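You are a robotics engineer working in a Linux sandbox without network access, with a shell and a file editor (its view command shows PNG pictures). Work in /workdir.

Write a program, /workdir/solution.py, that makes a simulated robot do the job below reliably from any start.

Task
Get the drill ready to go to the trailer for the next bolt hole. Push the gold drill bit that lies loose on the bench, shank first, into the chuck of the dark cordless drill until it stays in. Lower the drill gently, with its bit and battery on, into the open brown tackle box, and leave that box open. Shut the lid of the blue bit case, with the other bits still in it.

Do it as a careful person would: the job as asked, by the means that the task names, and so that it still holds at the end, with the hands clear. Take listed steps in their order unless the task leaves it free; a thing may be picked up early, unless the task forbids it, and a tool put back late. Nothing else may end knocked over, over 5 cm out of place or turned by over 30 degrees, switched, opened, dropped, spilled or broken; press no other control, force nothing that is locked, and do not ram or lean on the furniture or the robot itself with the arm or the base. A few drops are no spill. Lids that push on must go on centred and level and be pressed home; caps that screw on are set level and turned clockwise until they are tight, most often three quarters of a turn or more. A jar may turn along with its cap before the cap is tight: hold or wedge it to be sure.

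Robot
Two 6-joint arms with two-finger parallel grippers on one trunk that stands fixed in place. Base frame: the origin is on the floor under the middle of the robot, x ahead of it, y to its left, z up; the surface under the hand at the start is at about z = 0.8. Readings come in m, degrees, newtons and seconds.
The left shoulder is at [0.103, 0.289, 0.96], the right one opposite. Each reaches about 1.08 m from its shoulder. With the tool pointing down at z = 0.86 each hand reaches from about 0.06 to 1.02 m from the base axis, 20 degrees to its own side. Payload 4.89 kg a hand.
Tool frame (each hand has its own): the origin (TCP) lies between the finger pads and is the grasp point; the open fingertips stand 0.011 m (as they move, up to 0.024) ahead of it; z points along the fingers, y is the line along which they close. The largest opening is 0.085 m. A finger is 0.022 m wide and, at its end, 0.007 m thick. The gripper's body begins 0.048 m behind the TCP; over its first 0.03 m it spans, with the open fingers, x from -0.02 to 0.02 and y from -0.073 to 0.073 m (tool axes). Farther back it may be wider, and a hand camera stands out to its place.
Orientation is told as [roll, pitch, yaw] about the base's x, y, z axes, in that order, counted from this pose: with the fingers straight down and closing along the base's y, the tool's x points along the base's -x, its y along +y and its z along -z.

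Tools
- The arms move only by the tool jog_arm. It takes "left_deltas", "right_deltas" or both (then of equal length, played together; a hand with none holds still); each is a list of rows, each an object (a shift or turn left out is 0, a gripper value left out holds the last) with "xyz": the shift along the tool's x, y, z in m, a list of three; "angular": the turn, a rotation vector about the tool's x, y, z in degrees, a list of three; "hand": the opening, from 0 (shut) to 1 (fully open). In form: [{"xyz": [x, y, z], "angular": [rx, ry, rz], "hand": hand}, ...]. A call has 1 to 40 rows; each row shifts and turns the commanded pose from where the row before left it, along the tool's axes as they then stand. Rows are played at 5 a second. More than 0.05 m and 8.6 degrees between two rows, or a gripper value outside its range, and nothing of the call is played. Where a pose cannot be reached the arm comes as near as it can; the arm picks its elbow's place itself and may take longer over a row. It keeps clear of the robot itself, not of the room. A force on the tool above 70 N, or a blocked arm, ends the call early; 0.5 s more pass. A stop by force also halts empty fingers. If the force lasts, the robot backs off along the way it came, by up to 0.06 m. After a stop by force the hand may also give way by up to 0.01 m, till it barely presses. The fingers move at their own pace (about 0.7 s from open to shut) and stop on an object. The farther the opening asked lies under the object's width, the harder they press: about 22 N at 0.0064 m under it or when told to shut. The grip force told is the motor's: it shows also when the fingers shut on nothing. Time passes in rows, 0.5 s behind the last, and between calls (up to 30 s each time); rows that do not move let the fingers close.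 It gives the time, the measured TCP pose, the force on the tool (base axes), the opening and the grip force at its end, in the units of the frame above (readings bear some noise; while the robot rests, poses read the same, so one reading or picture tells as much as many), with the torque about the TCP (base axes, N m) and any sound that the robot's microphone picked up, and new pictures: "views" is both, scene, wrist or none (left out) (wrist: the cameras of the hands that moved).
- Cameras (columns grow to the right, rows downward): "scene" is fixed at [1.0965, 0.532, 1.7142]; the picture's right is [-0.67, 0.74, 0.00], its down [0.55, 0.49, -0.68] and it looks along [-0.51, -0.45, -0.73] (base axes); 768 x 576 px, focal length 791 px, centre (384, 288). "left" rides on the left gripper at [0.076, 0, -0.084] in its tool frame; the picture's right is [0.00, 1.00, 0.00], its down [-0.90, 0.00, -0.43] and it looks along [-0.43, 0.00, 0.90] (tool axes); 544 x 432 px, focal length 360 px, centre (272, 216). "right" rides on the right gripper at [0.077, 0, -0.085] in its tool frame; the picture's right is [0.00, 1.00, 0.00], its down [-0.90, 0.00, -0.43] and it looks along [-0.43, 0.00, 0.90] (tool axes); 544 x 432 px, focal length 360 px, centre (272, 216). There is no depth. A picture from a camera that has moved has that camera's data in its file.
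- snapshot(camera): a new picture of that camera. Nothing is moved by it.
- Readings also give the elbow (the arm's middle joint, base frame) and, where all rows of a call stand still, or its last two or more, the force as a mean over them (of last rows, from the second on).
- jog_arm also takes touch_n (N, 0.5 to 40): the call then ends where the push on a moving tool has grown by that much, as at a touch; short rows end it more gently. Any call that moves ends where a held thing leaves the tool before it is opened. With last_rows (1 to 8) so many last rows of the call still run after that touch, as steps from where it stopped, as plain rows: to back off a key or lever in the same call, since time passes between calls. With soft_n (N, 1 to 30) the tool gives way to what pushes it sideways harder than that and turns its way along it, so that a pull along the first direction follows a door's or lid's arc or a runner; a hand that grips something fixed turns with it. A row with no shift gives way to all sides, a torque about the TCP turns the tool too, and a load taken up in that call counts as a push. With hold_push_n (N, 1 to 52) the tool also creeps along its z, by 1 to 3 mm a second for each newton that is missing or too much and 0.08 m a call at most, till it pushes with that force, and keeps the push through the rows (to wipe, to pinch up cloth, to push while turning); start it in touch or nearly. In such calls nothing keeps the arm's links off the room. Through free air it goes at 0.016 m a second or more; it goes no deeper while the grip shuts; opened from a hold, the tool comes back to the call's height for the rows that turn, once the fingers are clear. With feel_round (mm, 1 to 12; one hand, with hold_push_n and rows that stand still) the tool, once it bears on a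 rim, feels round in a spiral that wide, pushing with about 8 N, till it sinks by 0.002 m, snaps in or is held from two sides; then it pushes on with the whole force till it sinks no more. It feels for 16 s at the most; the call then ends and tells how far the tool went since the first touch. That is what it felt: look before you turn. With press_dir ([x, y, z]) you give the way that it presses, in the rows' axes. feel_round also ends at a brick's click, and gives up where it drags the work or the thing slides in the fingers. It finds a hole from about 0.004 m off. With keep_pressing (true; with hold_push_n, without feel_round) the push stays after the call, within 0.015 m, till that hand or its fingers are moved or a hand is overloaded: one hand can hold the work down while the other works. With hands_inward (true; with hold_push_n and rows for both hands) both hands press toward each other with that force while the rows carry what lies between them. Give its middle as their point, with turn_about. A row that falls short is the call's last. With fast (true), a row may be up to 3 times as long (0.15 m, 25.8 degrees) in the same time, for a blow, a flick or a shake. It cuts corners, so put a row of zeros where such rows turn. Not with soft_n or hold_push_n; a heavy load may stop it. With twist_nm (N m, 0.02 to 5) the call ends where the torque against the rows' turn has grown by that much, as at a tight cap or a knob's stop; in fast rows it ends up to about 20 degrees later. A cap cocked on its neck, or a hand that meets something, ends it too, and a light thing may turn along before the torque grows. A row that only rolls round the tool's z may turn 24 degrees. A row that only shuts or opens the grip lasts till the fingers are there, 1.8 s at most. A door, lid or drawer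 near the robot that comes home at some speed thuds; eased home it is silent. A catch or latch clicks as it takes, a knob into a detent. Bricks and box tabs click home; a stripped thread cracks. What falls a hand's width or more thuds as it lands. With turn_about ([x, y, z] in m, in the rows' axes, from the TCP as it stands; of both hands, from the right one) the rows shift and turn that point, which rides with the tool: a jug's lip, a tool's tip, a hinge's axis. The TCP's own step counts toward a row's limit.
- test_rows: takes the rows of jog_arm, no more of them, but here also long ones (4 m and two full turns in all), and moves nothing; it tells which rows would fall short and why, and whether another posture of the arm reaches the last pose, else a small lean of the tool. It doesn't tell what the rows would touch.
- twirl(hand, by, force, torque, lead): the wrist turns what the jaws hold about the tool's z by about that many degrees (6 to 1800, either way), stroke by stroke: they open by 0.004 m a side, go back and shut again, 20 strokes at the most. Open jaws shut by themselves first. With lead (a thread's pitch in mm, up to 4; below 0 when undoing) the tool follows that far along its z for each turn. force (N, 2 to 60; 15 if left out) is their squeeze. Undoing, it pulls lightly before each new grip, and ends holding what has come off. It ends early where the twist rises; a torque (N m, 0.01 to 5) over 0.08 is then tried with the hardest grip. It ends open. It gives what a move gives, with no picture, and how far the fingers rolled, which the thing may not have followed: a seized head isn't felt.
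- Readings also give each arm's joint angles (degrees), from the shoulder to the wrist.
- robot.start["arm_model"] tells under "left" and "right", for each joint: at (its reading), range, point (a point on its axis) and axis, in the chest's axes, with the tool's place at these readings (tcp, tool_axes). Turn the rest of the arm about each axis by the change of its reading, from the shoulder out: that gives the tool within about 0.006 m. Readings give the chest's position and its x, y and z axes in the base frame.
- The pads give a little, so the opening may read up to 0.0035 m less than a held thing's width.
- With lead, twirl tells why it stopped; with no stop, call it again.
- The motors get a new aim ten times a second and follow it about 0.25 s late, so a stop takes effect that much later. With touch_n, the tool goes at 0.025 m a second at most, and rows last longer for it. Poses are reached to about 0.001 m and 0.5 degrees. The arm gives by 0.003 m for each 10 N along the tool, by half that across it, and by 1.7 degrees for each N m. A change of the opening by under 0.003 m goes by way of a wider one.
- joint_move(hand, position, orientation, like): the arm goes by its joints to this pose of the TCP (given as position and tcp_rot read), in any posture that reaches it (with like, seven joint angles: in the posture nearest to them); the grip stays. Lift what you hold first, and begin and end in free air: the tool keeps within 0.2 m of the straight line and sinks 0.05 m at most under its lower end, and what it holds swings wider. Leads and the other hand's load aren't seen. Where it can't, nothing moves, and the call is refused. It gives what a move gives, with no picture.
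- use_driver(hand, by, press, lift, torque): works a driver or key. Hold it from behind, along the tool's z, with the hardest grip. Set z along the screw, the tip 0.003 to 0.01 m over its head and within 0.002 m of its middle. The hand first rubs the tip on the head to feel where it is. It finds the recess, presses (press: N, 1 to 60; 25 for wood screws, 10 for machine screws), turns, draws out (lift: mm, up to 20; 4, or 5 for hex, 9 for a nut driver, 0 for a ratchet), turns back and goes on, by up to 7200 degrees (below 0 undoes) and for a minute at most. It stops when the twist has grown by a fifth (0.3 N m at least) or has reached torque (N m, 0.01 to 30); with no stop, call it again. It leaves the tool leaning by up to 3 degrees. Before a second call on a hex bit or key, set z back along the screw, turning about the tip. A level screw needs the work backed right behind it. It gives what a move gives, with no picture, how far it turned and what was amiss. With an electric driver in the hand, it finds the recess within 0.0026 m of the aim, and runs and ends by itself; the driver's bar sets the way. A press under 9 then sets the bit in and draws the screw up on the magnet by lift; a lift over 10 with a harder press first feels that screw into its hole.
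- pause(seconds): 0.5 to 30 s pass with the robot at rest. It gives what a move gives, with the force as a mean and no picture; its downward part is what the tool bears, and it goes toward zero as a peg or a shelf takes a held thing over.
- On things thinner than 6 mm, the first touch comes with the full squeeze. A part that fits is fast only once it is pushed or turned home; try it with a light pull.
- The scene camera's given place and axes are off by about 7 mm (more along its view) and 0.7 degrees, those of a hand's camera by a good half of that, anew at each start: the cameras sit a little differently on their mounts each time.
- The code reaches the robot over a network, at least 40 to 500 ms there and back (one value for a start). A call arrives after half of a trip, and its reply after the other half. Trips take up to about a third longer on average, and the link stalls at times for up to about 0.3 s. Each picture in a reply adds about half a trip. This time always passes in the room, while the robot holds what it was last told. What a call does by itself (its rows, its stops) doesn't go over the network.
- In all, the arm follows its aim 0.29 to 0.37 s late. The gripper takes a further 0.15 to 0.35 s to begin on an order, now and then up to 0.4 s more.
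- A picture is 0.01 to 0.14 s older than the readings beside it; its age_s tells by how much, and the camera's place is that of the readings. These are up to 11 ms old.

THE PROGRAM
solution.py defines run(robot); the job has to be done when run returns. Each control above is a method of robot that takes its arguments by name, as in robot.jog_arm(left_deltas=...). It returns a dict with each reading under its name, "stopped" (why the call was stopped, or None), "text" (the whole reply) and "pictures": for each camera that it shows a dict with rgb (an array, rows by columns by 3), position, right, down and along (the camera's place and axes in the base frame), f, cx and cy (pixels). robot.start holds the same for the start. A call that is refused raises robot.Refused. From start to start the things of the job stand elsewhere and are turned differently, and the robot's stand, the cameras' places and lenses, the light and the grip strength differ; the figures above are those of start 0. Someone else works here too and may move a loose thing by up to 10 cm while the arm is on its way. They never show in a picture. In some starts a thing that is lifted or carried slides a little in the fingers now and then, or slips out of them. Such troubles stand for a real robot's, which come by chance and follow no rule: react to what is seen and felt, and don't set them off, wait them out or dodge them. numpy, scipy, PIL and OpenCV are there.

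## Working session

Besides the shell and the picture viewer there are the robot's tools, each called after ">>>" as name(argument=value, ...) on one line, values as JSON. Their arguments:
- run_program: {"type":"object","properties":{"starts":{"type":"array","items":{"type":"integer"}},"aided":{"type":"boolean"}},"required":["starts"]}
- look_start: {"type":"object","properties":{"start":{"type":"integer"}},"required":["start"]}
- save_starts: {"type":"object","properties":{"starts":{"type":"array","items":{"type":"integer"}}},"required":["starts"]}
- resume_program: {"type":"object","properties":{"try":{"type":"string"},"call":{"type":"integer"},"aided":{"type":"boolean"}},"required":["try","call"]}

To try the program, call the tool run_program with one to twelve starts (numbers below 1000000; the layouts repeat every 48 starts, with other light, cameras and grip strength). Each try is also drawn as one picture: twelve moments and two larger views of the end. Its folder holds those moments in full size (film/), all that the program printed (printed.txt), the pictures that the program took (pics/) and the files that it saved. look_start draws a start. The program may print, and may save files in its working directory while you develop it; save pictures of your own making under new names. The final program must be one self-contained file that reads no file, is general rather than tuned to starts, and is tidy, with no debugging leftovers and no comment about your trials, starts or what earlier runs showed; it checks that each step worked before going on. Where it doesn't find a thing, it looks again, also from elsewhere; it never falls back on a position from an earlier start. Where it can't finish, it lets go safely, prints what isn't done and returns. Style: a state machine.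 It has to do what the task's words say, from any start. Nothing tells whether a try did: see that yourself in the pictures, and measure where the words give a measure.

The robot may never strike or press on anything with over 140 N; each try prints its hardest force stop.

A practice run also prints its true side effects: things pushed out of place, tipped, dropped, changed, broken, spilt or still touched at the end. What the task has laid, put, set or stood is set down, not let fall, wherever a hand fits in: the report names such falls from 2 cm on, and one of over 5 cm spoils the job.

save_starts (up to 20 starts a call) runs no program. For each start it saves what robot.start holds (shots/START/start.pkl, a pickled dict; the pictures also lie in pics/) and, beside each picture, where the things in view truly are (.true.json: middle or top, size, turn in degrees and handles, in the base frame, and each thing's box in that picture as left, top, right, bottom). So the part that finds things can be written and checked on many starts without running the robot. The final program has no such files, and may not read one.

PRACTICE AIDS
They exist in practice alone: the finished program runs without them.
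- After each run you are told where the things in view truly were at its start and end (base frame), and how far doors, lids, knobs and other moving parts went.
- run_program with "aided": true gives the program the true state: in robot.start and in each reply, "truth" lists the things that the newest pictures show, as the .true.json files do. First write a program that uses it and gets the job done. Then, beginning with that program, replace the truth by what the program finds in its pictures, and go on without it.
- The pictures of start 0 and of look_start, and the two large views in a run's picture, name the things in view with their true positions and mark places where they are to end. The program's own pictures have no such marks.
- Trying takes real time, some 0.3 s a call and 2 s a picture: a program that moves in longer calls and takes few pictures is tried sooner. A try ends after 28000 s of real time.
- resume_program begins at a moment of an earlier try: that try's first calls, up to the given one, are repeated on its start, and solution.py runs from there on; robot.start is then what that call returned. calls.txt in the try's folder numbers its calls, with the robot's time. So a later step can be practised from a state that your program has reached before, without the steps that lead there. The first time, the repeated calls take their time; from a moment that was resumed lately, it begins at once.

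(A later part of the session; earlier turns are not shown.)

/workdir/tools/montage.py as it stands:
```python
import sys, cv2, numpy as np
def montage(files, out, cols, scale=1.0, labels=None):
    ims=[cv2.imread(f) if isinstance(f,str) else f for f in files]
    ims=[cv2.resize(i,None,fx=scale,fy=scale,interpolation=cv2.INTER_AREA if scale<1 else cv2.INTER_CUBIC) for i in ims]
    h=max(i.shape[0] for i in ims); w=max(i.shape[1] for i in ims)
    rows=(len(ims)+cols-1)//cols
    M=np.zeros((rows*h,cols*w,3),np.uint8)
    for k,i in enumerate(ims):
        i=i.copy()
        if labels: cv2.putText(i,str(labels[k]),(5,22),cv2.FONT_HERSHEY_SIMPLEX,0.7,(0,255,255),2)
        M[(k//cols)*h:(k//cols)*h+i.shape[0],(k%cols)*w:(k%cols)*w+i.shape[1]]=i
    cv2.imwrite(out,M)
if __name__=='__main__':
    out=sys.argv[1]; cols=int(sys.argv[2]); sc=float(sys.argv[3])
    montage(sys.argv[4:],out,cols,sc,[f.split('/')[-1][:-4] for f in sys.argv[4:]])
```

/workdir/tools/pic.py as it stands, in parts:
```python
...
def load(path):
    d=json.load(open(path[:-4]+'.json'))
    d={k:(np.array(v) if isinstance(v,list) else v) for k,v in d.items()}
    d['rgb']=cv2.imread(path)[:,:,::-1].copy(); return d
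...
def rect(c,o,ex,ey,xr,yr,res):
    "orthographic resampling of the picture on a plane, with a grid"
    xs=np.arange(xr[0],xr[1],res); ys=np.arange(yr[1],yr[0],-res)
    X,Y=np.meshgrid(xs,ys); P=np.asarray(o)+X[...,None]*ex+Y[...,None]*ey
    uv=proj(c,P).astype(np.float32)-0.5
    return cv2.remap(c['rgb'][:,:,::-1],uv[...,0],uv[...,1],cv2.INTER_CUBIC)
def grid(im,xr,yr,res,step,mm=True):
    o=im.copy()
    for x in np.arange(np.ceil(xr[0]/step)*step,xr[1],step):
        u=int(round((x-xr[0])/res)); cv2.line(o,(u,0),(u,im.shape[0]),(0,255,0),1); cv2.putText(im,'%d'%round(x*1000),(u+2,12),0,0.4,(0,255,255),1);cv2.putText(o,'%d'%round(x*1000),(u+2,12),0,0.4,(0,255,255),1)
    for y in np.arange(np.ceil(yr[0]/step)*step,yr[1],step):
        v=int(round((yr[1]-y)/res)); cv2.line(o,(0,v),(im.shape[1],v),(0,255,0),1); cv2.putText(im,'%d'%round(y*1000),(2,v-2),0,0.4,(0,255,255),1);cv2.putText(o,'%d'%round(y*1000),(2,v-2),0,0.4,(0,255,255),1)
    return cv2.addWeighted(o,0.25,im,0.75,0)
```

View /workdir/tmp/a.png

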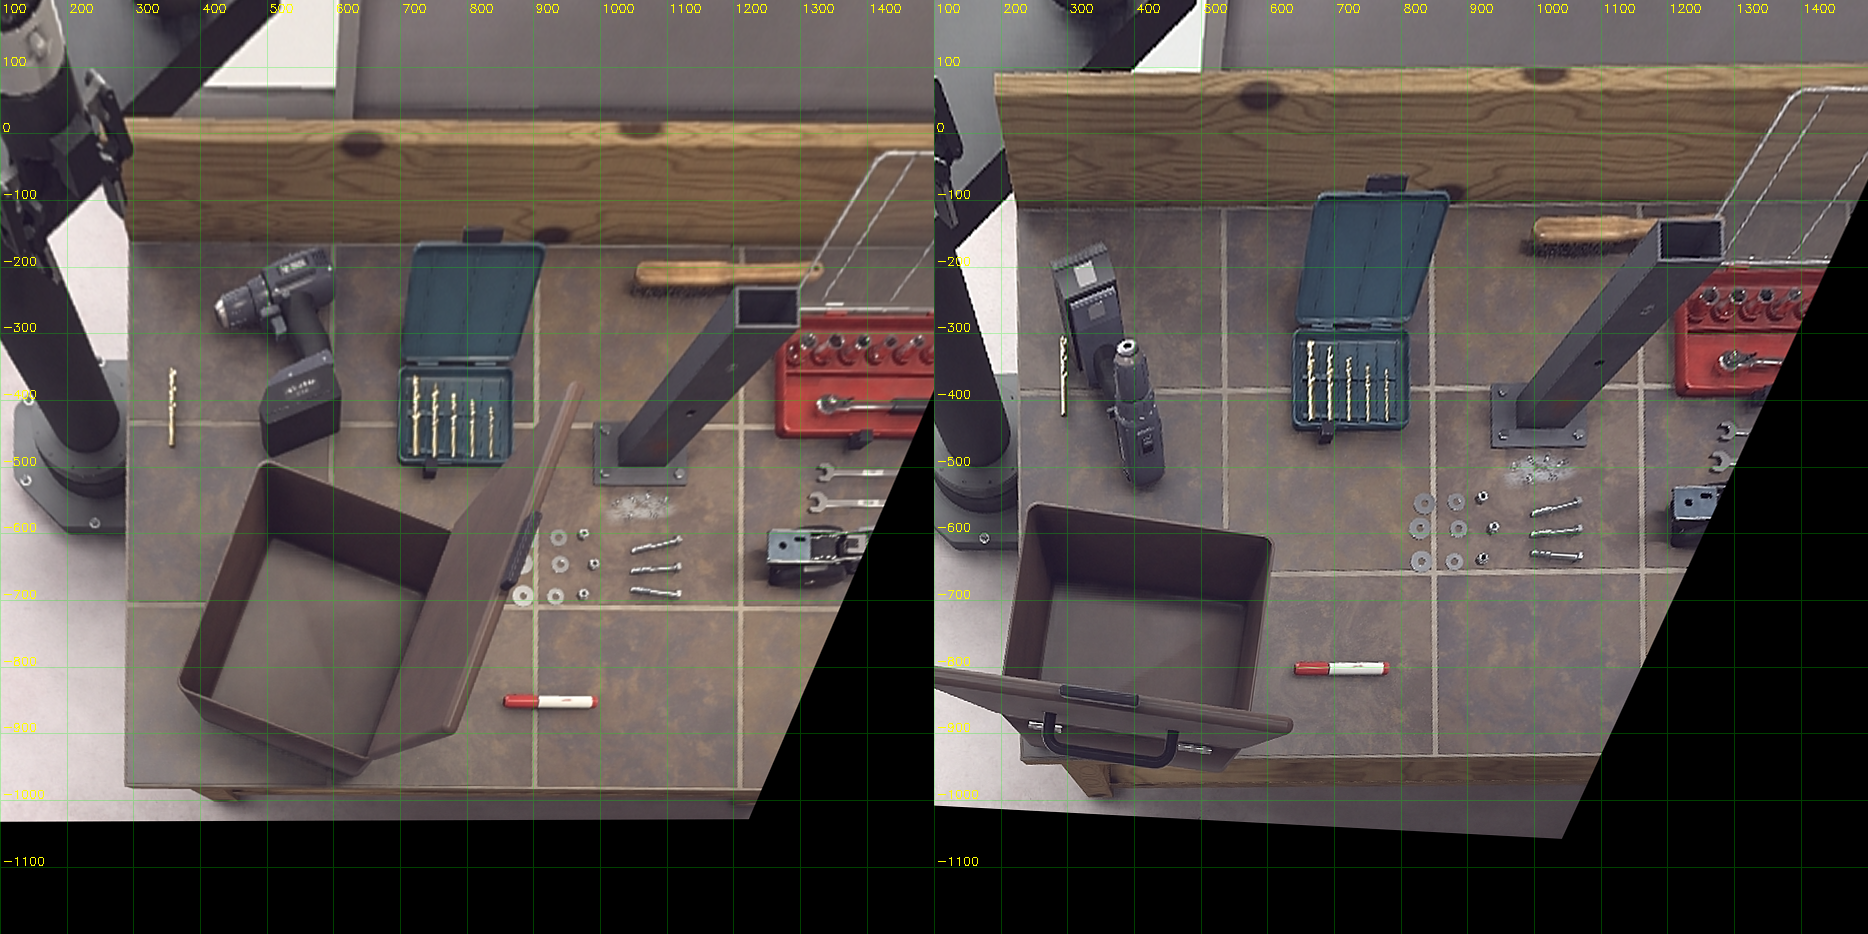

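```bash
cd /workdir; mkdir -p src; cat > src/a_geometry.py <<'EOF'
import itertools

import cv2
import numpy as np
from scipy.ndimage import map_coordinates
from scipy.optimize import least_squares
from scipy.spatial.transform import Rotation

# ======================================================================================
# Geometry: poses are 4 x 4 matrices, lengths are in metres and angles in degrees.
# ======================================================================================

EX, EY, EZ = np.eye(3)
HANDS = ("left", "right")


def unit(v):
    v = np.asarray(v, float)
    return v / np.maximum(np.linalg.norm(v, axis=-1, keepdims=True), 1e-12)


def pose(position=(0, 0, 0), rotation=np.eye(3)):
    position, rotation = np.asarray(position, float), np.asarray(rotation, float)
    out = np.zeros(np.broadcast_shapes(position.shape[:-1], rotation.shape[:-2]) + (4, 4))
    out[..., :3, :3], out[..., :3, 3], out[..., 3, 3] = rotation, position, 1
    return out


def turn(axis, degrees, about=(0, 0, 0)):
    """The pose that turns space about an axis through a point."""
    vector = unit(axis) * np.radians(np.asarray(degrees, float))[..., None]
    rotation = Rotation.from_rotvec(vector.reshape(-1, 3)).as_matrix()
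    rotation = rotation.reshape(vector.shape + (3,))
    return pose(about - rotation @ np.asarray(about, float), rotation)


def aimed(position, z, x):
    """The pose at a position whose z is given and whose x comes nearest to the given x."""
    z = unit(z)
    x = unit(x - z * np.sum(x * z, axis=-1, keepdims=True))
    return pose(position, np.stack(np.broadcast_arrays(x, np.cross(z, x), z), axis=-1))


def placed(place):
    """The pose of an (x, y, yaw) on the floor plan."""
    place = np.asarray(place, float)
    return pose(place * (1, 1, 0), turn(EZ, place[..., 2])[..., :3, :3])


def inverse(poses):
    back = np.swapaxes(poses[..., :3, :3], -1, -2)
    return pose(-(back @ poses[..., :3, 3:])[..., 0], back)


def apply(poses, points):
    points = np.asarray(points, float)
    if points.ndim == 1:
        return poses[..., :3, :3] @ points + poses[..., :3, 3]
    return points @ np.swapaxes(poses[..., :3, :3], -1, -2) + poses[..., None, :3, 3]


def turn_between(a, b):
    """The rotation vector that leads from pose a to pose b, in the axes of a."""
    return Rotation.from_matrix(a[:3, :3].T @ b[:3, :3]).as_rotvec(degrees=True)


def gap(a, b):
    """The distance and the angle between two poses."""
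    return np.linalg.norm(a[:3, 3] - b[:3, 3]), np.linalg.norm(turn_between(a, b))


def line(a, b, step=0.01, angle=3.0):
    """Even steps from pose a (left out) to pose b."""
    distance, degrees = gap(a, b)
    count = max(1, int(np.ceil(max(distance / step, degrees / angle) - 1e-6)))
    share = np.arange(1, count + 1)[:, None] / count
    turns = Rotation.from_rotvec(share * turn_between(a, b), degrees=True).as_matrix()
    return pose(a[:3, 3] + share * (b[:3, 3] - a[:3, 3]), a[:3, :3] @ turns)


def beads(a, b, radius, count):
    """A row of spheres (x, y, z, radius) from a to b."""
    return np.column_stack([np.linspace(a, b, count), np.full(count, radius)])


def block(low, high, frame=np.eye(4)):
    """A cuboid between two corners in a frame, as (pose of its middle, half sizes)."""
    low, high = np.asarray(low, float), np.asarray(high, float)
    return frame @ pose((low + high) / 2), np.abs(high - low) / 2


EOF
cat > src/b_arm.py <<'EOF'
# ======================================================================================
# The arms: kinematics, and the spheres that stand for their links and hands.
# ======================================================================================

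SHOULDER = {"left": np.array([0.06, 0.42, 0.96]), "right": np.array([0.06, -0.42, 0.96])}
INWARD = {"left": -1.0, "right": 1.0}
UPPER_ARM, FOREARM, WRIST_ASIDE, WRIST_AHEAD, WRIST_TO_TCP = 0.425, 0.392, 0.134, 0.1, 0.2421
JOINT_LOW = np.array([-150, -85, 14, -58, 18, -168.0])
JOINT_HIGH = np.array([150, 105, 152, 215, 162, 168.0])
TOOL_DOWN = np.diag([-1.0, 1.0, -1.0])
FULL_OPENING = 0.085
PAD_HALF_WIDTH = 0.011
CAMERA_MOUNT = aimed((0.0765, 0, -0.0845), (-0.43, 0, 0.903), EY)
ARM_MARGIN, HAND_MARGIN, FINGER_MARGIN = 0.015, 0.006, 0.001
LINKS = ((0, 1, 0.058, 8), (1, 2, 0.060, 4), (3, 4, 0.042, 10), (5, 6, 0.044, 5),
         (7, 8, 0.044, 4), (9, 10, 0.044, 4))
LINK_RADII = np.concatenate([np.full(count, radius) for _, _, radius, count in LINKS])


def fingertip(opening):
    """How far the fingertips stand ahead of the TCP at an opening."""
    return 0.0244 - 0.0134 * (opening / FULL_OPENING) ** 2.6


def forward(hand, joints):
    """The tool's poses and the middles of the link spheres for rows of joint angles."""
    heading, lift, elbow, pitch, swing, roll = np.radians(joints).T[..., None]
    out = np.cos(heading) * EX + np.sin(heading) * EY
    left = np.cross(EZ, out)
    inward = INWARD[hand] * left
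    upper = SHOULDER[hand] + UPPER_ARM * (np.sin(lift) * out + np.cos(lift) * EZ)
    fore = upper + FOREARM * (np.sin(lift + elbow) * out + np.cos(lift + elbow) * EZ)
    dip = lift + elbow - pitch
    ahead = np.cos(dip) * out - np.sin(dip) * EZ
    bend = fore + WRIST_ASIDE * inward
    wrist = bend + WRIST_AHEAD * ahead
    z = np.sin(swing) * np.cross(left, ahead) + np.cos(swing) * left
    x = -np.cos(roll) * ahead - np.sin(roll) * np.cross(ahead, z)
    ends = (SHOULDER[hand] + 0.138 * inward, upper + 0.138 * inward, upper, upper, fore,
            fore - 0.015 * inward, bend, bend - 0.015 * ahead, wrist, wrist - 0.02 * z,
            wrist + 0.085 * z)
    links = [np.linspace(ends[a], ends[b], count, axis=1) for a, b, _, count in LINKS]
    return aimed(wrist + WRIST_TO_TCP * z, z, x), np.concatenate(links, axis=1)


def joints_for(hand, tools):
    """Joint angles for rows of tool poses; NaN where a pose is out of reach."""
    x, z = tools[:, :3, 0], tools[:, :3, 2]
    wrist = tools[:, :3, 3] - WRIST_TO_TCP * z - SHOULDER[hand]
    with np.errstate(invalid="ignore"):
        reach = np.sqrt(wrist[:, 0] ** 2 + wrist[:, 1] ** 2 - WRIST_ASIDE ** 2)
        heading = np.arctan2(wrist[:, 1], wrist[:, 0]) - np.arctan2(INWARD[hand] * WRIST_ASIDE, reach)
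        out = np.cos(heading)[:, None] * EX + np.sin(heading)[:, None] * EY
        dip = np.arctan2(-np.sum(z * out, 1), -z[:, 2])
        swing = np.arccos(np.sum(z * np.cross(EZ, out), 1))
        far, high = reach - WRIST_AHEAD * np.cos(dip), wrist[:, 2] + WRIST_AHEAD * np.sin(dip)
        elbow = np.arccos((far ** 2 + high ** 2 - UPPER_ARM ** 2 - FOREARM ** 2)
                          / (2 * UPPER_ARM * FOREARM))
    lift = np.arctan2(far, high) - np.arctan2(FOREARM * np.sin(elbow), UPPER_ARM + FOREARM * np.cos(elbow))
    ahead = np.cos(dip)[:, None] * out - np.sin(dip)[:, None] * EZ
    roll = np.arctan2(-np.sum(x * np.cross(ahead, z), 1), -np.sum(x * ahead, 1))
    return np.degrees(np.column_stack([heading, lift, elbow, lift + elbow - dip, swing, roll]))


def hand_spheres(opening):
    """The gripper and its camera as spheres in the tool frame, margins included."""
    tip, half = fingertip(opening), opening / 2
    body = [beads((0, 0, -0.150), (0, 0, -0.112), 0.043, 3),
            beads((0, -0.022, -0.072), (0, 0.022, -0.072), 0.023, 3),
            beads((0.045, 0, -0.112), (0.082, 0, -0.100), 0.024, 3)]
    fingers = []
    for side in (-1, 1):
        knuckle = (0, side * (0.034 + 0.55 * half), tip - 0.075)
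        body.append(beads((0, side * 0.035, -0.085), knuckle, 0.018, 2))
        body.append(beads(knuckle, (0, side * (half + 0.014), tip - 0.046), 0.015, 3))
        for x in (-0.007, 0, 0.007):
            fingers.append(beads((x, side * (half + 0.004), tip - 0.004),
                                 (x, side * (half + 0.009), tip - 0.036), 0.004, 5))
    return np.vstack([np.vstack(body) + (0, 0, 0, HAND_MARGIN),
                      np.vstack(fingers) + (0, 0, 0, FINGER_MARGIN)])


EOF
cat > tools/t1.py <<'EOF'
exec(open('src/a_geometry.py').read()+open('src/b_arm.py').read())
def T(p,rpy): return pose(p,Rotation.from_euler('xyz',rpy,degrees=True).as_matrix()@TOOL_DOWN)
for h,p,r,q in [('left',[0.6004, 0.0676, 1.0711],[-24.3, -44.9, -27.4],[7.3, 7.8, 0.0, 114.9, 158.3, 52.6, -17.8]),('right',[0.3522, -0.4477, 1.2466],[0,0,0],[-32.5, -28.0, 0.0, 95.0, 67.0, 90.0, -32.5]),('left',[0.4046, 0.0777, 1.2213],[-0.1, 15.4, -0.1],[25.3, 5.2, 0.0, 70.6, 61.9, 83.4, 24.4])]:
    t=T(p,r)[None]; j=joints_for(h,t); print(np.round(j,1),q, np.abs(forward(h,j)[0]-t).max())
t=T([0.4542, -0.028, 0.869],[-0.1, 35.7, 134.9])[None]
j=joints_for('left',t); L=forward('left',j)[1][0]
B,hf=block((0.239,-0.117,0.8),(2,-0.091,0.951),turn(EZ,45))
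d=np.linalg.norm(np.maximum(np.abs(apply(inverse(B),L))-hf,0),axis=1)
print(np.round(d-LINK_RADII,3))
EOF
python3 tools/t1.py
python3 -c "
import sys; sys.path.insert(0,'tools')
from pic import *
ims=[]
for f in ['shots/7/pics/000_scene.png','shots/18/pics/000_scene.png']:
    c=load(f); xr=(-0.3,0.5); yr=(-0.7,0.7)
    ims.append(grid(rect(c,[0,0,0.797],np.array([1.,0,0]),np.array([0,1.,0]),xr,yr,0.002),xr,yr,0.002,0.1))
cv2.imwrite('tmp/a.png',np.hstack(ims))
"
```

```text
[[ -7.3   7.8 114.9 158.3 127.4 -17.9]] [7.3, 7.8, 0.0, 114.9, 158.3, 52.6, -17.8] 1.1102230246251565e-16
[[-32.6 -28.   95.   67.   90.   32.6]] [-32.5, -28.0, 0.0, 95.0, 67.0, 90.0, -32.5] 2.220446049250313e-16
[[-25.3   5.2  70.7  61.9  96.6  24.5]] [25.3, 5.2, 0.0, 70.6, 61.9, 83.4, 24.4] 1.1102230246251565e-16
[0.26  0.244 0.239 0.246 0.265 0.294 0.33  0.372 0.37  0.373 0.377 0.381
 0.399 0.356 0.313 0.269 0.226 0.183 0.14  0.098 0.055 0.015 0.013 0.013
 0.013 0.013 0.013 0.005 0.03  0.062 0.097 0.105 0.093 0.09  0.096]
```

View /workdir/tmp/a.png

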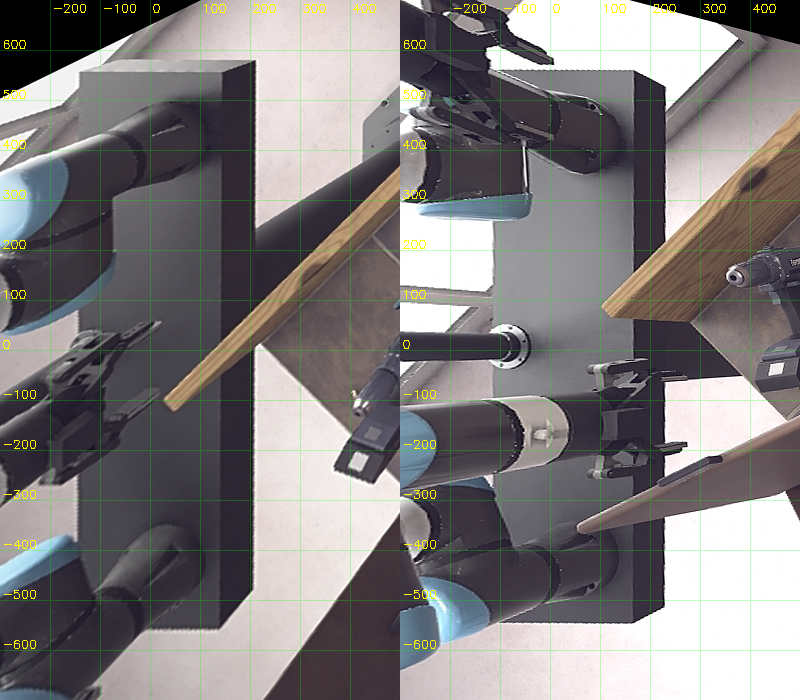

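```bash
cd /workdir; sed -i 's/^LINKS = .*/LINKS = ((0, 1, 0.060, 8), (1, 2, 0.064, 4), (3, 4, 0.048, 10), (5, 6, 0.052, 5),/; s/^         (7, 8, 0.044, 4), (9, 10, 0.044, 4))/         (7, 8, 0.048, 4), (9, 10, 0.046, 4))/' src/b_arm.py
cat > src/d_plan.py <<'EOF'
# ======================================================================================
# Planning: clearance among cuboids, and paths through joint space.
# ======================================================================================

STAND = [block((-0.13, -0.56, 0.70), (0.17, 0.56, 0.80)), block((-0.13, -0.04, 0.8), (-0.05, 0.04, 2.0))]
JOINT_SWEEP = np.array([1.0, 1.0, 0.8, 0.5, 0.4, 0.2])


def rod(a, b, radius):
    length = np.linalg.norm(b - a)
    return block((-radius, -radius, -radius), (radius, radius, length + radius),
                 aimed(a, b - a, np.array([0.31, 0.53, 0.79])))


def arm_blocks(hand, tool):
    """An arm at rest as cuboids, for the other arm to keep clear of."""
    links = forward(hand, joints_for(hand, tool[None]))[1][0]
    ends = np.cumsum([0] + [count for *_, count in LINKS])
    blocks = [rod(links[a], links[b - 1], LINK_RADII[a]) for a, b in zip(ends[:-1], ends[1:])]
    return blocks + [block((-0.045, -0.078, -0.16), (0.045, 0.078, 0.03), tool),
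                     block((0.04, -0.03, -0.13), (0.11, 0.03, -0.07), tool)]


def sphere_gaps(middles, radii, blocks):
    """The least gap to any cuboid, for each row of spheres."""
    least = np.full(len(middles), 1.0)
    middles = middles.astype(np.float32)
    for frame, half in blocks:
        over = np.abs((middles - frame[:3, 3].astype(np.float32)) @ frame[:3, :3].astype(np.float32))
        over -= half.astype(np.float32)
        inside = np.minimum(np.maximum(np.maximum(over[..., 0], over[..., 1]), over[..., 2]), 0)
        np.maximum(over, 0, out=over)
        distance = np.sqrt(np.einsum("...i,...i", over, over)) + inside
        least = np.minimum(least, (distance - radii).min(axis=1))
    return least


class Space:
    """One arm among obstacles. `load` is what it holds, as spheres in the tool frame;
    `touched` are obstacles that the fingers and the load, but nothing else, may meet."""

    def __init__(self, hand, blocks, opening, load=None, touched=()):
        self.hand, self.blocks, self.touched = hand, list(blocks) + STAND, list(touched)
        self.spheres = hand_spheres(opening)
        self.bulky = self.spheres[:, 3] > 0.01
        if load is not None:
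            self.spheres = np.vstack([self.spheres, load])
            self.bulky = np.concatenate([self.bulky, np.zeros(len(load), bool)])

    def room(self, joints):
        """The clearance beyond the margins for rows of joint angles; -1 where out of range."""
        room = np.full(len(joints), -1.0)
        valid = np.all((joints >= JOINT_LOW) & (joints <= JOINT_HIGH), axis=1)
        if valid.any():
            tools, links = forward(self.hand, joints[valid])
            carried, radii = apply(tools, self.spheres[:, :3]), self.spheres[:, 3]
            own = np.linalg.norm(carried[:, ::3, None] - links[:, None, :21:2], axis=-1)
            room[valid] = np.min([
                sphere_gaps(links[:, 3:], LINK_RADII[3:] + ARM_MARGIN, self.blocks + self.touched),
                sphere_gaps(carried, radii, self.blocks),
                sphere_gaps(carried[:, self.bulky], radii[self.bulky], self.touched),
                (own - radii[::3, None] - LINK_RADII[:21:2]).min(axis=(1, 2))], axis=0)
        return room

    def room_at(self, tools):
        """The clearance at tool poses, in an array of any shape."""
        return self.room(joints_for(self.hand, tools.reshape(-1, 4, 4))).reshape(tools.shape[:-2])

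    def path(self, start, goal, wanted=0.03):
        """Tool poses that lead from one pose to another with as much room as can be had."""
        ends = joints_for(self.hand, np.array([start, goal]))
        ends[0] = np.clip(ends[0], JOINT_LOW, JOINT_HIGH)
        at_ends = self.room(ends)
        if np.isnan(ends).any() or at_ends[1] < 0:
            return None
        for least in (wanted, wanted / 3, 0.0):
            def free(a, b):
                joints = self.between(a, b)
                away = np.abs((joints[:, None] - ends) * JOINT_SWEEP).max(axis=2)
                return self.room(joints) >= np.minimum(least, (at_ends - 0.002 + 0.0012 * away).min(axis=1))
            corners = self.search(ends, free)
            if corners is not None:
                joints = np.vstack([self.between(a, b) for a, b in zip(corners[:-1], corners[1:])])
                return forward(self.hand, joints)[0]
        return None

    @staticmethod
    def between(a, b):
        count = int(np.abs((b - a) * JOINT_SWEEP).max() / 1.0) + 1
        return np.linspace(a, b, count + 1)[1:]

    def search(self, ends, free):
        """Grows a tree from either end until they join, then cuts the corners."""
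        if free(*ends).all():
            return ends
        random = np.random.default_rng(0)
        low = np.maximum(JOINT_LOW, ends.min(axis=0) - (30, 45, 35, 35, 35, 40))
        high = np.minimum(JOINT_HIGH, ends.max(axis=0) + (30, 10, 30, 35, 35, 40))
        trees = [[[ends[0]]], [[ends[1]]]]

        def grow(tree, target):
            branch = min(tree, key=lambda b: np.abs((b[-1] - target) * JOINT_SWEEP).sum())
            clear = free(branch[-1], target)
            reached = len(clear) if clear.all() else int(np.argmin(clear)) - 2
            if reached > 0:
                tree.append(branch + [self.between(branch[-1], target)[reached - 1]])
            return reached > 0, clear.all()

        for attempt in range(300):
            one, other = trees[attempt % 2], trees[1 - attempt % 2]
            if grow(one, random.uniform(low, high))[0] and grow(other, one[-1][-1])[1]:
                corners = trees[0][-1] + trees[1][-1][-2::-1]
                break
        else:
            return None
        for _ in range(40):
            if len(corners) > 2:
                i, j = np.sort(random.choice(len(corners) - 1, 2, replace=False))
                a, b = (corners[k] + random.uniform() * (corners[k + 1] - corners[k]) for k in (i, j))
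                if free(a, b).all():
                    corners = corners[:i + 1] + [a, b] + corners[j + 1:]
        return corners


EOF
cat > src/e_driver.py <<'EOF'
# ======================================================================================
# The robot's controls, in terms of poses.
# ======================================================================================

class Setback(Exception):
    """A step did not work out; the state machine looks again and decides anew."""


class Driver:
    """Moves the arms along poses and keeps the newest readings."""

    def __init__(self, robot):
        self.robot, self.reading = robot, robot.start

    def tool(self, hand):
        angles = Rotation.from_euler("xyz", self.reading[hand + "_tcp_rot"], degrees=True)
        return pose(self.reading[hand + "_position"], angles.as_matrix() @ TOOL_DOWN)

    def opening(self, hand):
        return self.reading[hand + "_gripper_width"]

    def force(self, hand):
        """The mean force on the tool at rest."""
        self.reading = self.robot.pause(seconds=0.8)
        return np.array(self.reading[hand + "_mean force"])

    def jog(self, hand, rows, **options):
        """Plays rows; gives the reason for a stop, or None."""
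        for first in range(0, len(rows), 40):
            self.reading = self.robot.jog_arm(**{hand + "_deltas": rows[first:first + 40]}, **options)
            if self.reading["stopped"]:
                return self.reading["stopped"]
        return None

    def follow(self, hand, poses, step=0.04, angle=7.5, **options):
        """Leads the tool through poses, easing in and out; gives the reason for a stop, or None."""
        track = [self.tool(hand)]
        for goal in poses:
            track.extend(line(track[-1], goal, step / 8, angle / 8))
        rows_to = np.cumsum([0] + [max(np.divide(gap(a, b), (step, angle))) for a, b in zip(track, track[1:])])
        marks, here = [], 0.0
        while here < rows_to[-1] - 1e-6:
            here += min(1.0, 0.35 + 0.5 * here, 0.25 + 0.4 * (rows_to[-1] - here))
            marks.append(min(np.searchsorted(rows_to, here - 1e-6), len(track) - 1))
        rows = []
        for a, b in zip([0] + marks, marks):
            rows.append({"xyz": apply(inverse(track[a]), track[b][:3, 3]).tolist(),
                         "angular": turn_between(track[a], track[b]).tolist()})
        return self.jog(hand, rows + [{}], **options)

    def grip(self, hand, opening):
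        self.jog(hand, [{"hand": float(np.clip(opening / FULL_OPENING, 0, 1))}, {}])


EOF
cat > src/c_things.py <<'EOF'
# ======================================================================================
# The things of the job: their sizes and shapes, each in its own frame.
# ======================================================================================

BENCH_Z = 0.8
BOX_HALF, BOX_HEIGHT, BOX_WALL = np.array([0.134, 0.150]), 0.19, 0.004
BOX_LID = turn(EY, 98, (0.134, 0, BENCH_Z + 0.2))


def bench_blocks(place):
    frame = placed(place)
    return [block((-0.3, -1.2, 0.6), (2, 0.3, BENCH_Z), frame),
            block((-0.005, -0.005, 0.6), (2, 0.03, BENCH_Z + 0.156), frame),
            block((0.70, -0.39, BENCH_Z), (0.86, -0.26, BENCH_Z + 0.28), frame)]


def box_blocks(frame):
    (x, y), low, high = BOX_HALF, BENCH_Z, BENCH_Z + BOX_HEIGHT
    return [block((-x, -y, low), (BOX_WALL - x, y, high), frame), block((x - BOX_WALL, -y, low), (x, y, high + 0.02), frame),
            block((-x, -y, low), (x, BOX_WALL - y, high), frame), block((-x, y - BOX_WALL, low), (x, y, high), frame),
            block((-x - 0.012, -y, high), (x, y, high + 0.022), frame @ BOX_LID),
            block((-0.015, -0.07, high), (0.015, 0.07, high + 0.065), frame @ BOX_LID)]


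EOF
cat > tools/dev0.py <<'EOF'
import pickle
def truth(r): return {t['name']:t for t in r['truth']}
def camera_pose(target,dist,az,tilt):
    f=np.array([np.cos(np.radians(az)),np.sin(np.radians(az)),0])
    al=f*np.sin(np.radians(tilt))-EZ*np.cos(np.radians(tilt))
    return aimed(np.asarray(target)-al*dist,al,np.cross(EZ,f))@inverse(CAMERA_MOUNT)
class X(Driver):
    blocks=[]
    def space(s,h,opening=None,extra=[],**kw):
        o=HANDS[h=='left']
        return Space(h,s.blocks+extra+arm_blocks(o,s.tool(o)),s.opening(h) if opening is None else opening,**kw)
    def go(s,h,goal,extra=[],**kw):
        sp=s.space(h,extra=extra,**kw); p=sp.path(s.tool(h),goal)
        if p is None: print('no path',h,np.round(goal[:3,3],3),sp.room_at(goal)); return False
        st=s.follow(h,p)
        if st: print('STOP',st)
        d,a=gap(s.tool(h),goal)
        if d>0.003 or a>1: print('off',round(d,4),round(a,1))
        return True
    def lin(s,h,goal,**kw):
        st=s.follow(h,[goal],**kw)
        if st: print('STOP',st)
    def snap(s,c):
        r=s.robot.snapshot(camera=c); return r
    def brief(s,h,tag=''):
        r=s.reading
        print(tag,r[h+'_position'],r[h+'_tcp_rot'],'F',r[h+'_ft_force'],'T',r[h+'_torque'],'w',r[h+'_gripper_width'],r[h+'_grip_force'],[l for l in r['text'].split('\n') if 'sound' in l or 'heard' in l])
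def down(p,yaw=0): return pose(p,turn(EZ,yaw)[:3,:3]@TOOL_DOWN)
EOF
cat src/[a-e]_*.py tools/dev0.py > solution.py; cat >> solution.py <<'EOF'
def run(robot):
    x=X(robot); T=truth(robot.start)
    box=placed([0.78,-0.16,-120*-1+0]); 
    B=T['brown tackle box']; box=placed([*B['centre'][:2],B['yaw']])
    print(B,T['tackle box lid'])
    x.blocks=bench_blocks([0.217,0.121,45])+box_blocks(box)+[block((0.5,0,0.8),(0.9,0.42,0.97))][:0]+[block((0.62,0.17,0.8),(0.9,0.45,0.97))]
    x.go('right',down([0.35,-0.4,1.3]))
    D=np.array([0.60,0.10,0.83])
    for v in [(D,0.55,0,0),(D,0.36,0,0),(D+(0.06,0,0),0.36,0,0),(D,0.32,0,40),(D,0.32,-60,30),(D,0.32,60,40),([0.561, 0.013, 0.828],0.25,60,55),([0.561, 0.013, 0.828],0.2,20,20)]:
        if x.go('left',camera_pose(*v)): x.snap('left')
    print(truth(x.snap('left')))
    x.go('left',down([0.40,0.35,1.3]))
    for v in [([0.78,-0.16,0.95],0.5,0,20),([0.78,-0.16,0.95],0.5,40,35),([0.78,-0.16,1.05],0.5,20,50)]:
        if x.go('right',camera_pose(*v)): x.snap('right')
    # look at the left gripper
    for yaw,w in [(0,0.085),(90,0.085),(90,0.0)]:
        x.go('left',down([0.42,0.2,1.15],yaw)); x.grip('left',w)
        if x.go('right',camera_pose([0.42,0.2,1.22],0.36,90,80)): x.snap('right'); x.brief('left')
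EOF
```

```text
(no output)
```

>>> run_program(starts=[28], aided=true)

```text
start 28: the program ran to its end; ended at 55 s after 27 calls; force stops 0; side effects: none; picture: runs/007_start28/film.png
truly, at the start (base frame, m): drill chuck middle [0.558, 0.042, 0.828], turned to 1.4 degrees (shut 0.0, open 360.0); black cordless drill middle [0.613, 0.12, 0.832], turned -175.0 degrees; tackle box top [0.78, -0.165, 0.804], turned 120.0 degrees; blue bit case lid middle [0.703, 0.387, 0.888], turned to 111.9 degrees (shut 0.0, open 112.0); tackle box lid middle [0.709, -0.042, 1.136], turned to 98.0 degrees (shut 0.0, open 98.0); brown tackle box middle [0.778, -0.161, 0.895], turned 120.0 degrees
truly, at the end (base frame, m): drill chuck middle [0.558, 0.042, 0.828], turned to 1.4 degrees (shut 0.0, open 360.0); black cordless drill middle [0.613, 0.12, 0.832], turned -175.0 degrees; tackle box top [0.78, -0.165, 0.804], turned 120.0 degrees; blue bit case lid middle [0.703, 0.387, 0.888], turned to 111.9 degrees (shut 0.0, open 112.0); tackle box lid middle [0.709, -0.042, 1.136], turned to 98.0 degrees (shut 0.0, open 98.0); drill speed switch middle [0.516, 0.111, 0.826], slid to 0.0 (shut 0.0, open 0.01); drill direction switch middle [0.585, 0.113, 0.835], slid to 0.005 (shut -0.005, open 0.005); drill clutch ring middle [0.555, 0.079, 0.828], turned to 0.0 degrees (shut 0.0, open 120.0); drill trigger middle [0.605, 0.094, 0.831], slid to -0.0 (shut 0.0, open 0.008); large drill bit middle [0.47, 0.025, 0.805], turned -135.0 degrees
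truly, parts that move: drill chuck turns from 0 (shut) to 360 (open) degrees: 1.4 at the start, 1.4 to 1.4 on the way, 1.4 at the end; blue bit case lid turns from 0 (shut) to 112 (open) degrees: 111.9 at the start, 111.9 to 111.9 on the way, 111.9 at the end; tackle box lid turns from 0 (shut) to 98 (open) degrees: 98 at the start, 98 to 98 on the way, 98 at the end; drill direction switch slides from -5 (shut) to 5 (open) mm: 5 at the start, 5 to 5 on the way, 5 at the end; drill trigger slides from 0 (shut) to 8 (open) mm: -0 at the start, -0 to -0 on the way, -0 at the end; drill clutch ring turns from 0 (shut) to 120 (open) degrees: 0 at the start, 0 to 0 on the way, 0 at the end; blue bit case latch slides from 0 (shut) to 22 (open) mm: 0 at the start, 0 to 0 on the way, 0 at the end; drill speed switch slides from 0 (shut) to 10 (open) mm: 0 at the start, 0 to 0 on the way, 0 at the end
, 'centre': [0.703, 0.387, 0.888], 'handles': [[0.684, 0.405, 0.959]], 'moves': 'turns', 'axis': [-0.7, -0.71, 0.0], 'pivot': [0.727, 0.363, 0.82], 'now': 111.9, 'shut_open': [0.0, 112.0]}, 'large drill bit': {'name': 'large drill bit', 'centre': [0.47, 0.025, 0.805], 'size': [0.009, 0.009, 0.116], 'yaw': -135.0, 'tilt': 90, 'foot_top_z': [0.8, 0.809]}, 'drill clutch ring': {'name': 'drill clutch ring', 'centre': [0.555, 0.079, 0.828], 'handles': [[0.555, 0.079, 0.828]], 'moves': 'turns', 'axis': [0.08, -1.0, 0.0], 'pivot': [0.555, 0.079, 0.828], 'now': 0.0, 'shut_open': [0.0, 120.0]}, 'drill speed switch': {'name': 'drill speed switch', 'centre': [0.516, 0.111, 0.826], 'handles': [[0.514, 0.111, 0.826]], 'moves': 'slides', 'axis': [-0.08, 1.0, 0.0], 'now': 0.0, 'shut_open': [0.0, 0.01]}, 'drill trigger': {'name': 'drill trigger', 'centre': [0.605, 0.094, 0.831], 'handles': [[0.606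, 0.087, 0.831]], 'moves': 'slides', 'axis': [-0.08, 1.0, 0.0], 'now': -0.0, 'shut_open': [0.0, 0.008]}, 'drill direction switch': {'name': 'drill direction switch', 'centre': [0.585, 0.113, 0.835], 'handles': [[0.587, 0.113, 0.809]], 'moves': 'slides', 'axis': [-0.05, 0.0, 1.0], 'now': 0.005, 'shut_open': [-0.005, 0.005]}, 'tackle box lid': {'name': 'tackle box lid', 'centre': [0.709, -0.042, 1.136], 'handles': [[0.699, -0.026, 1.273]], 'moves': 'turns', 'axis': [-0.86, -0.5, 0.0], 'pivot': [0.715, -0.052, 1.005], 'now': 98.0, 'shut_open': [0.0, 98.0]}, 'brown tackle box': {'name': 'brown tackle box', 'centre': [0.778, -0.161, 0.895], 'size': [0.268, 0.3, 0.19], 'yaw': 120.0, 'tilt': 0, 'foot_top_z': [0.8, 0.99]}, 'drill battery': {'name': 'drill battery', 'centre': [0.734, 0.086, 0.838], 'size': [0.074, 0.051, 0.117], 'yaw': -175.0, 'tilt': 90, 'foot_top_z': [0.8, 0.877]}, 'thickest drill bit': {'name': 'thickest drill bit', 'centre': [0.737, 0.274, 0.809], 'size': [0.01, 0.01, 0.12], 'yaw': -135.0, 'tilt': 90, 'foot_top_z': [0.804, 0.814]}, 'blue bit case latch': {'name': 'blue bit case latch', 'centre': [0.811, 0.227, 0.818], 'handles': [[0.816, 0.222, 0.82]], 'moves': 'slides', 'axis': [0.7, 0.71, 0.0], 'now': 0.0, 'shut_open': [0.0, 0.022]}}
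no path right [ 0.677 -0.16   1.328] -1.0
 [0.4183, 0.1994, 1.1514] [0.0, 0.0, 0.1] F [1.2, -0.5, 0.5] T [0.02, 0.01, -0.03] w 0.0854 0.0 []
 [0.4209, 0.1995, 1.1496] [0.1, 0.0, 89.6] F [0.1, 0.6, 0.9] T [-0.01, 0.03, 0.01] w 0.0854 0.0 []
 [0.4199, 0.2005, 1.1503] [0.1, 0.0, 90.1] F [0.6, 0.2, -0.8] T [0.01, -0.03, 0.03] w 0.0 13.1 []
```

```bash
cd /workdir; head -c 600 runs/007_start28/printed.txt | grep -v "^{"; ls runs/007_start28/pics/*.png | tr '\n' ' '; python3 tools/montage.py tmp/a.png 4 0.9 $(ls runs/007_start28/pics/*.png | sed -n 4,20p)
```

```text
no path left [0.633 0.1   1.271] -1.0
no path left [0.693 0.1   1.081] -0.02570694198459387
no path left [0.545 0.004 1.013] -0.010645031243562697
no path left [0.561 0.013 0.925] -0.012466895639896391
runs/007_start28/pics/000_left.png runs/007_start28/pics/000_right.png runs/007_start28/pics/000_scene.png runs/007_start28/pics/004_left.png runs/007_start28/pics/006_left.png runs/007_start28/pics/009_left.png runs/007_start28/pics/012_left.png runs/007_start28/pics/013_left.png runs/007_start28/pics/017_right.png runs/007_start28/pics/020_right.png runs/007_start28/pics/025_right.png runs/007_start28/pics/030_right.png runs/007_start28/pics/035_right.png 
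```

View /workdir/tmp/a.png

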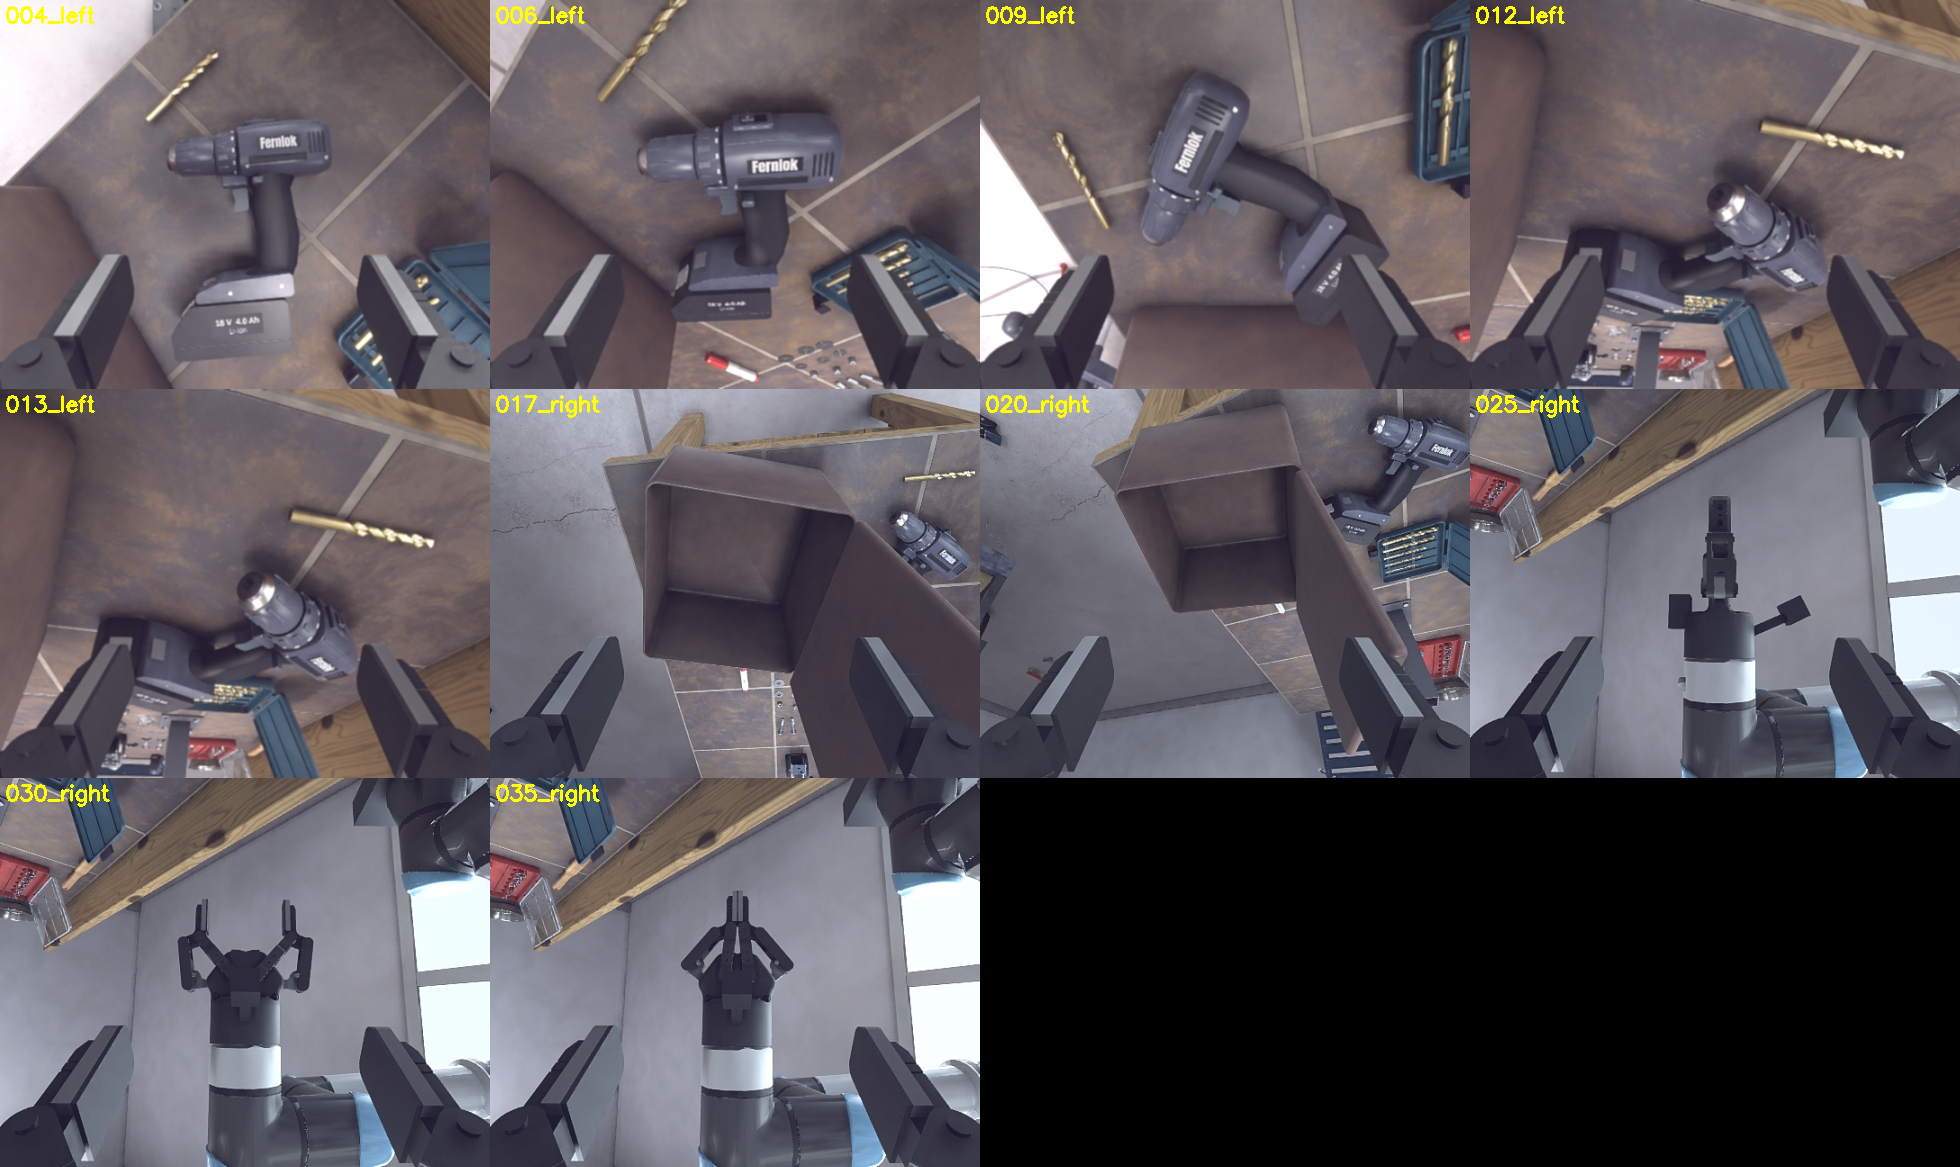

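```bash
cd /workdir; cat > tools/t2.py <<'EOF'
import sys; sys.path.insert(0,'tools')
from pic import *
exec(open('src/a_geometry.py').read()+open('src/b_arm.py').read())
def T(p,rpy): return pose(p,Rotation.from_euler('xyz',rpy,degrees=True).as_matrix()@TOOL_DOWN)
P='runs/007_start28/pics/'
ims=[]
xr=(-0.11,0.11); yr=(-0.32,0.04); res=0.0005
def gam(im,g=0.55): return (255*(im/255.)**g).astype(np.uint8)
for f,t,ax,w in [('025',T([0.4183, 0.1994, 1.1514],[0,0,0.1]),0,0.085),('030',T([0.4209, 0.1995, 1.1496],[0.1, 0.0, 89.6]),1,0.085),('035',T([0.4199, 0.2005, 1.1503],[0.1, 0.0, 90.1]),1,0)]:
    c=load(P+f+'_right.png')
    im=grid(gam(rect(c,t[:3,3],t[:3,ax],t[:3,2],xr,yr,res)),xr,yr,res,0.02)
    for s in hand_spheres(w):
        m=HAND_MARGIN if s[3]>0.01 else FINGER_MARGIN
        cv2.circle(im,(int((s[ax]-xr[0])/res),int((yr[1]-s[2])/res)),int((s[3]-m)/res),(0,0,255),1)
    ims.append(im)
cv2.imwrite('tmp/a.png',np.hstack(ims))
ims=[]
c=load(P+'004_left.png'); Z=unit([0.085,-1,0]); Y=unit([-1,-0.085,-0.05]); xr=(-0.2,0.02); yr=(-0.23,0.05); res=0.0004
for z in (0,0.035):
    ims.append(grid(gam(rect(c,np.array([0.561,0.013,0.828+z]),Z,Y,xr,yr,res),0.8),xr,yr,res,0.02))
c=load('runs/005_start0/pics/022_left.png'); Z=unit([-0.229,-0.229,0.946]); Y=unit([0.669,0.669,0.324]); X=np.cross(Y,Z); xr=(-0.06,0.06)
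ims.append(grid(gam(rect(c,np.array([0.473,0.122,0.976])-Z*0.11,X,Y,xr,yr,res),0.8),xr,yr,res,0.02))
ims.append(grid(gam(rect(c,np.array([0.473,0.122,0.976]),X,Y,(-0.03,0.03),(-0.035,0.035),res/4),0.8),(-0.03,0.03),(-0.035,0.035),res/4,0.005)[:700])
cv2.imwrite('tmp/b.png',np.hstack([i[:700] for i in ims]))
EOF
python3 tools/t2.py
```

```text
(no output)
```

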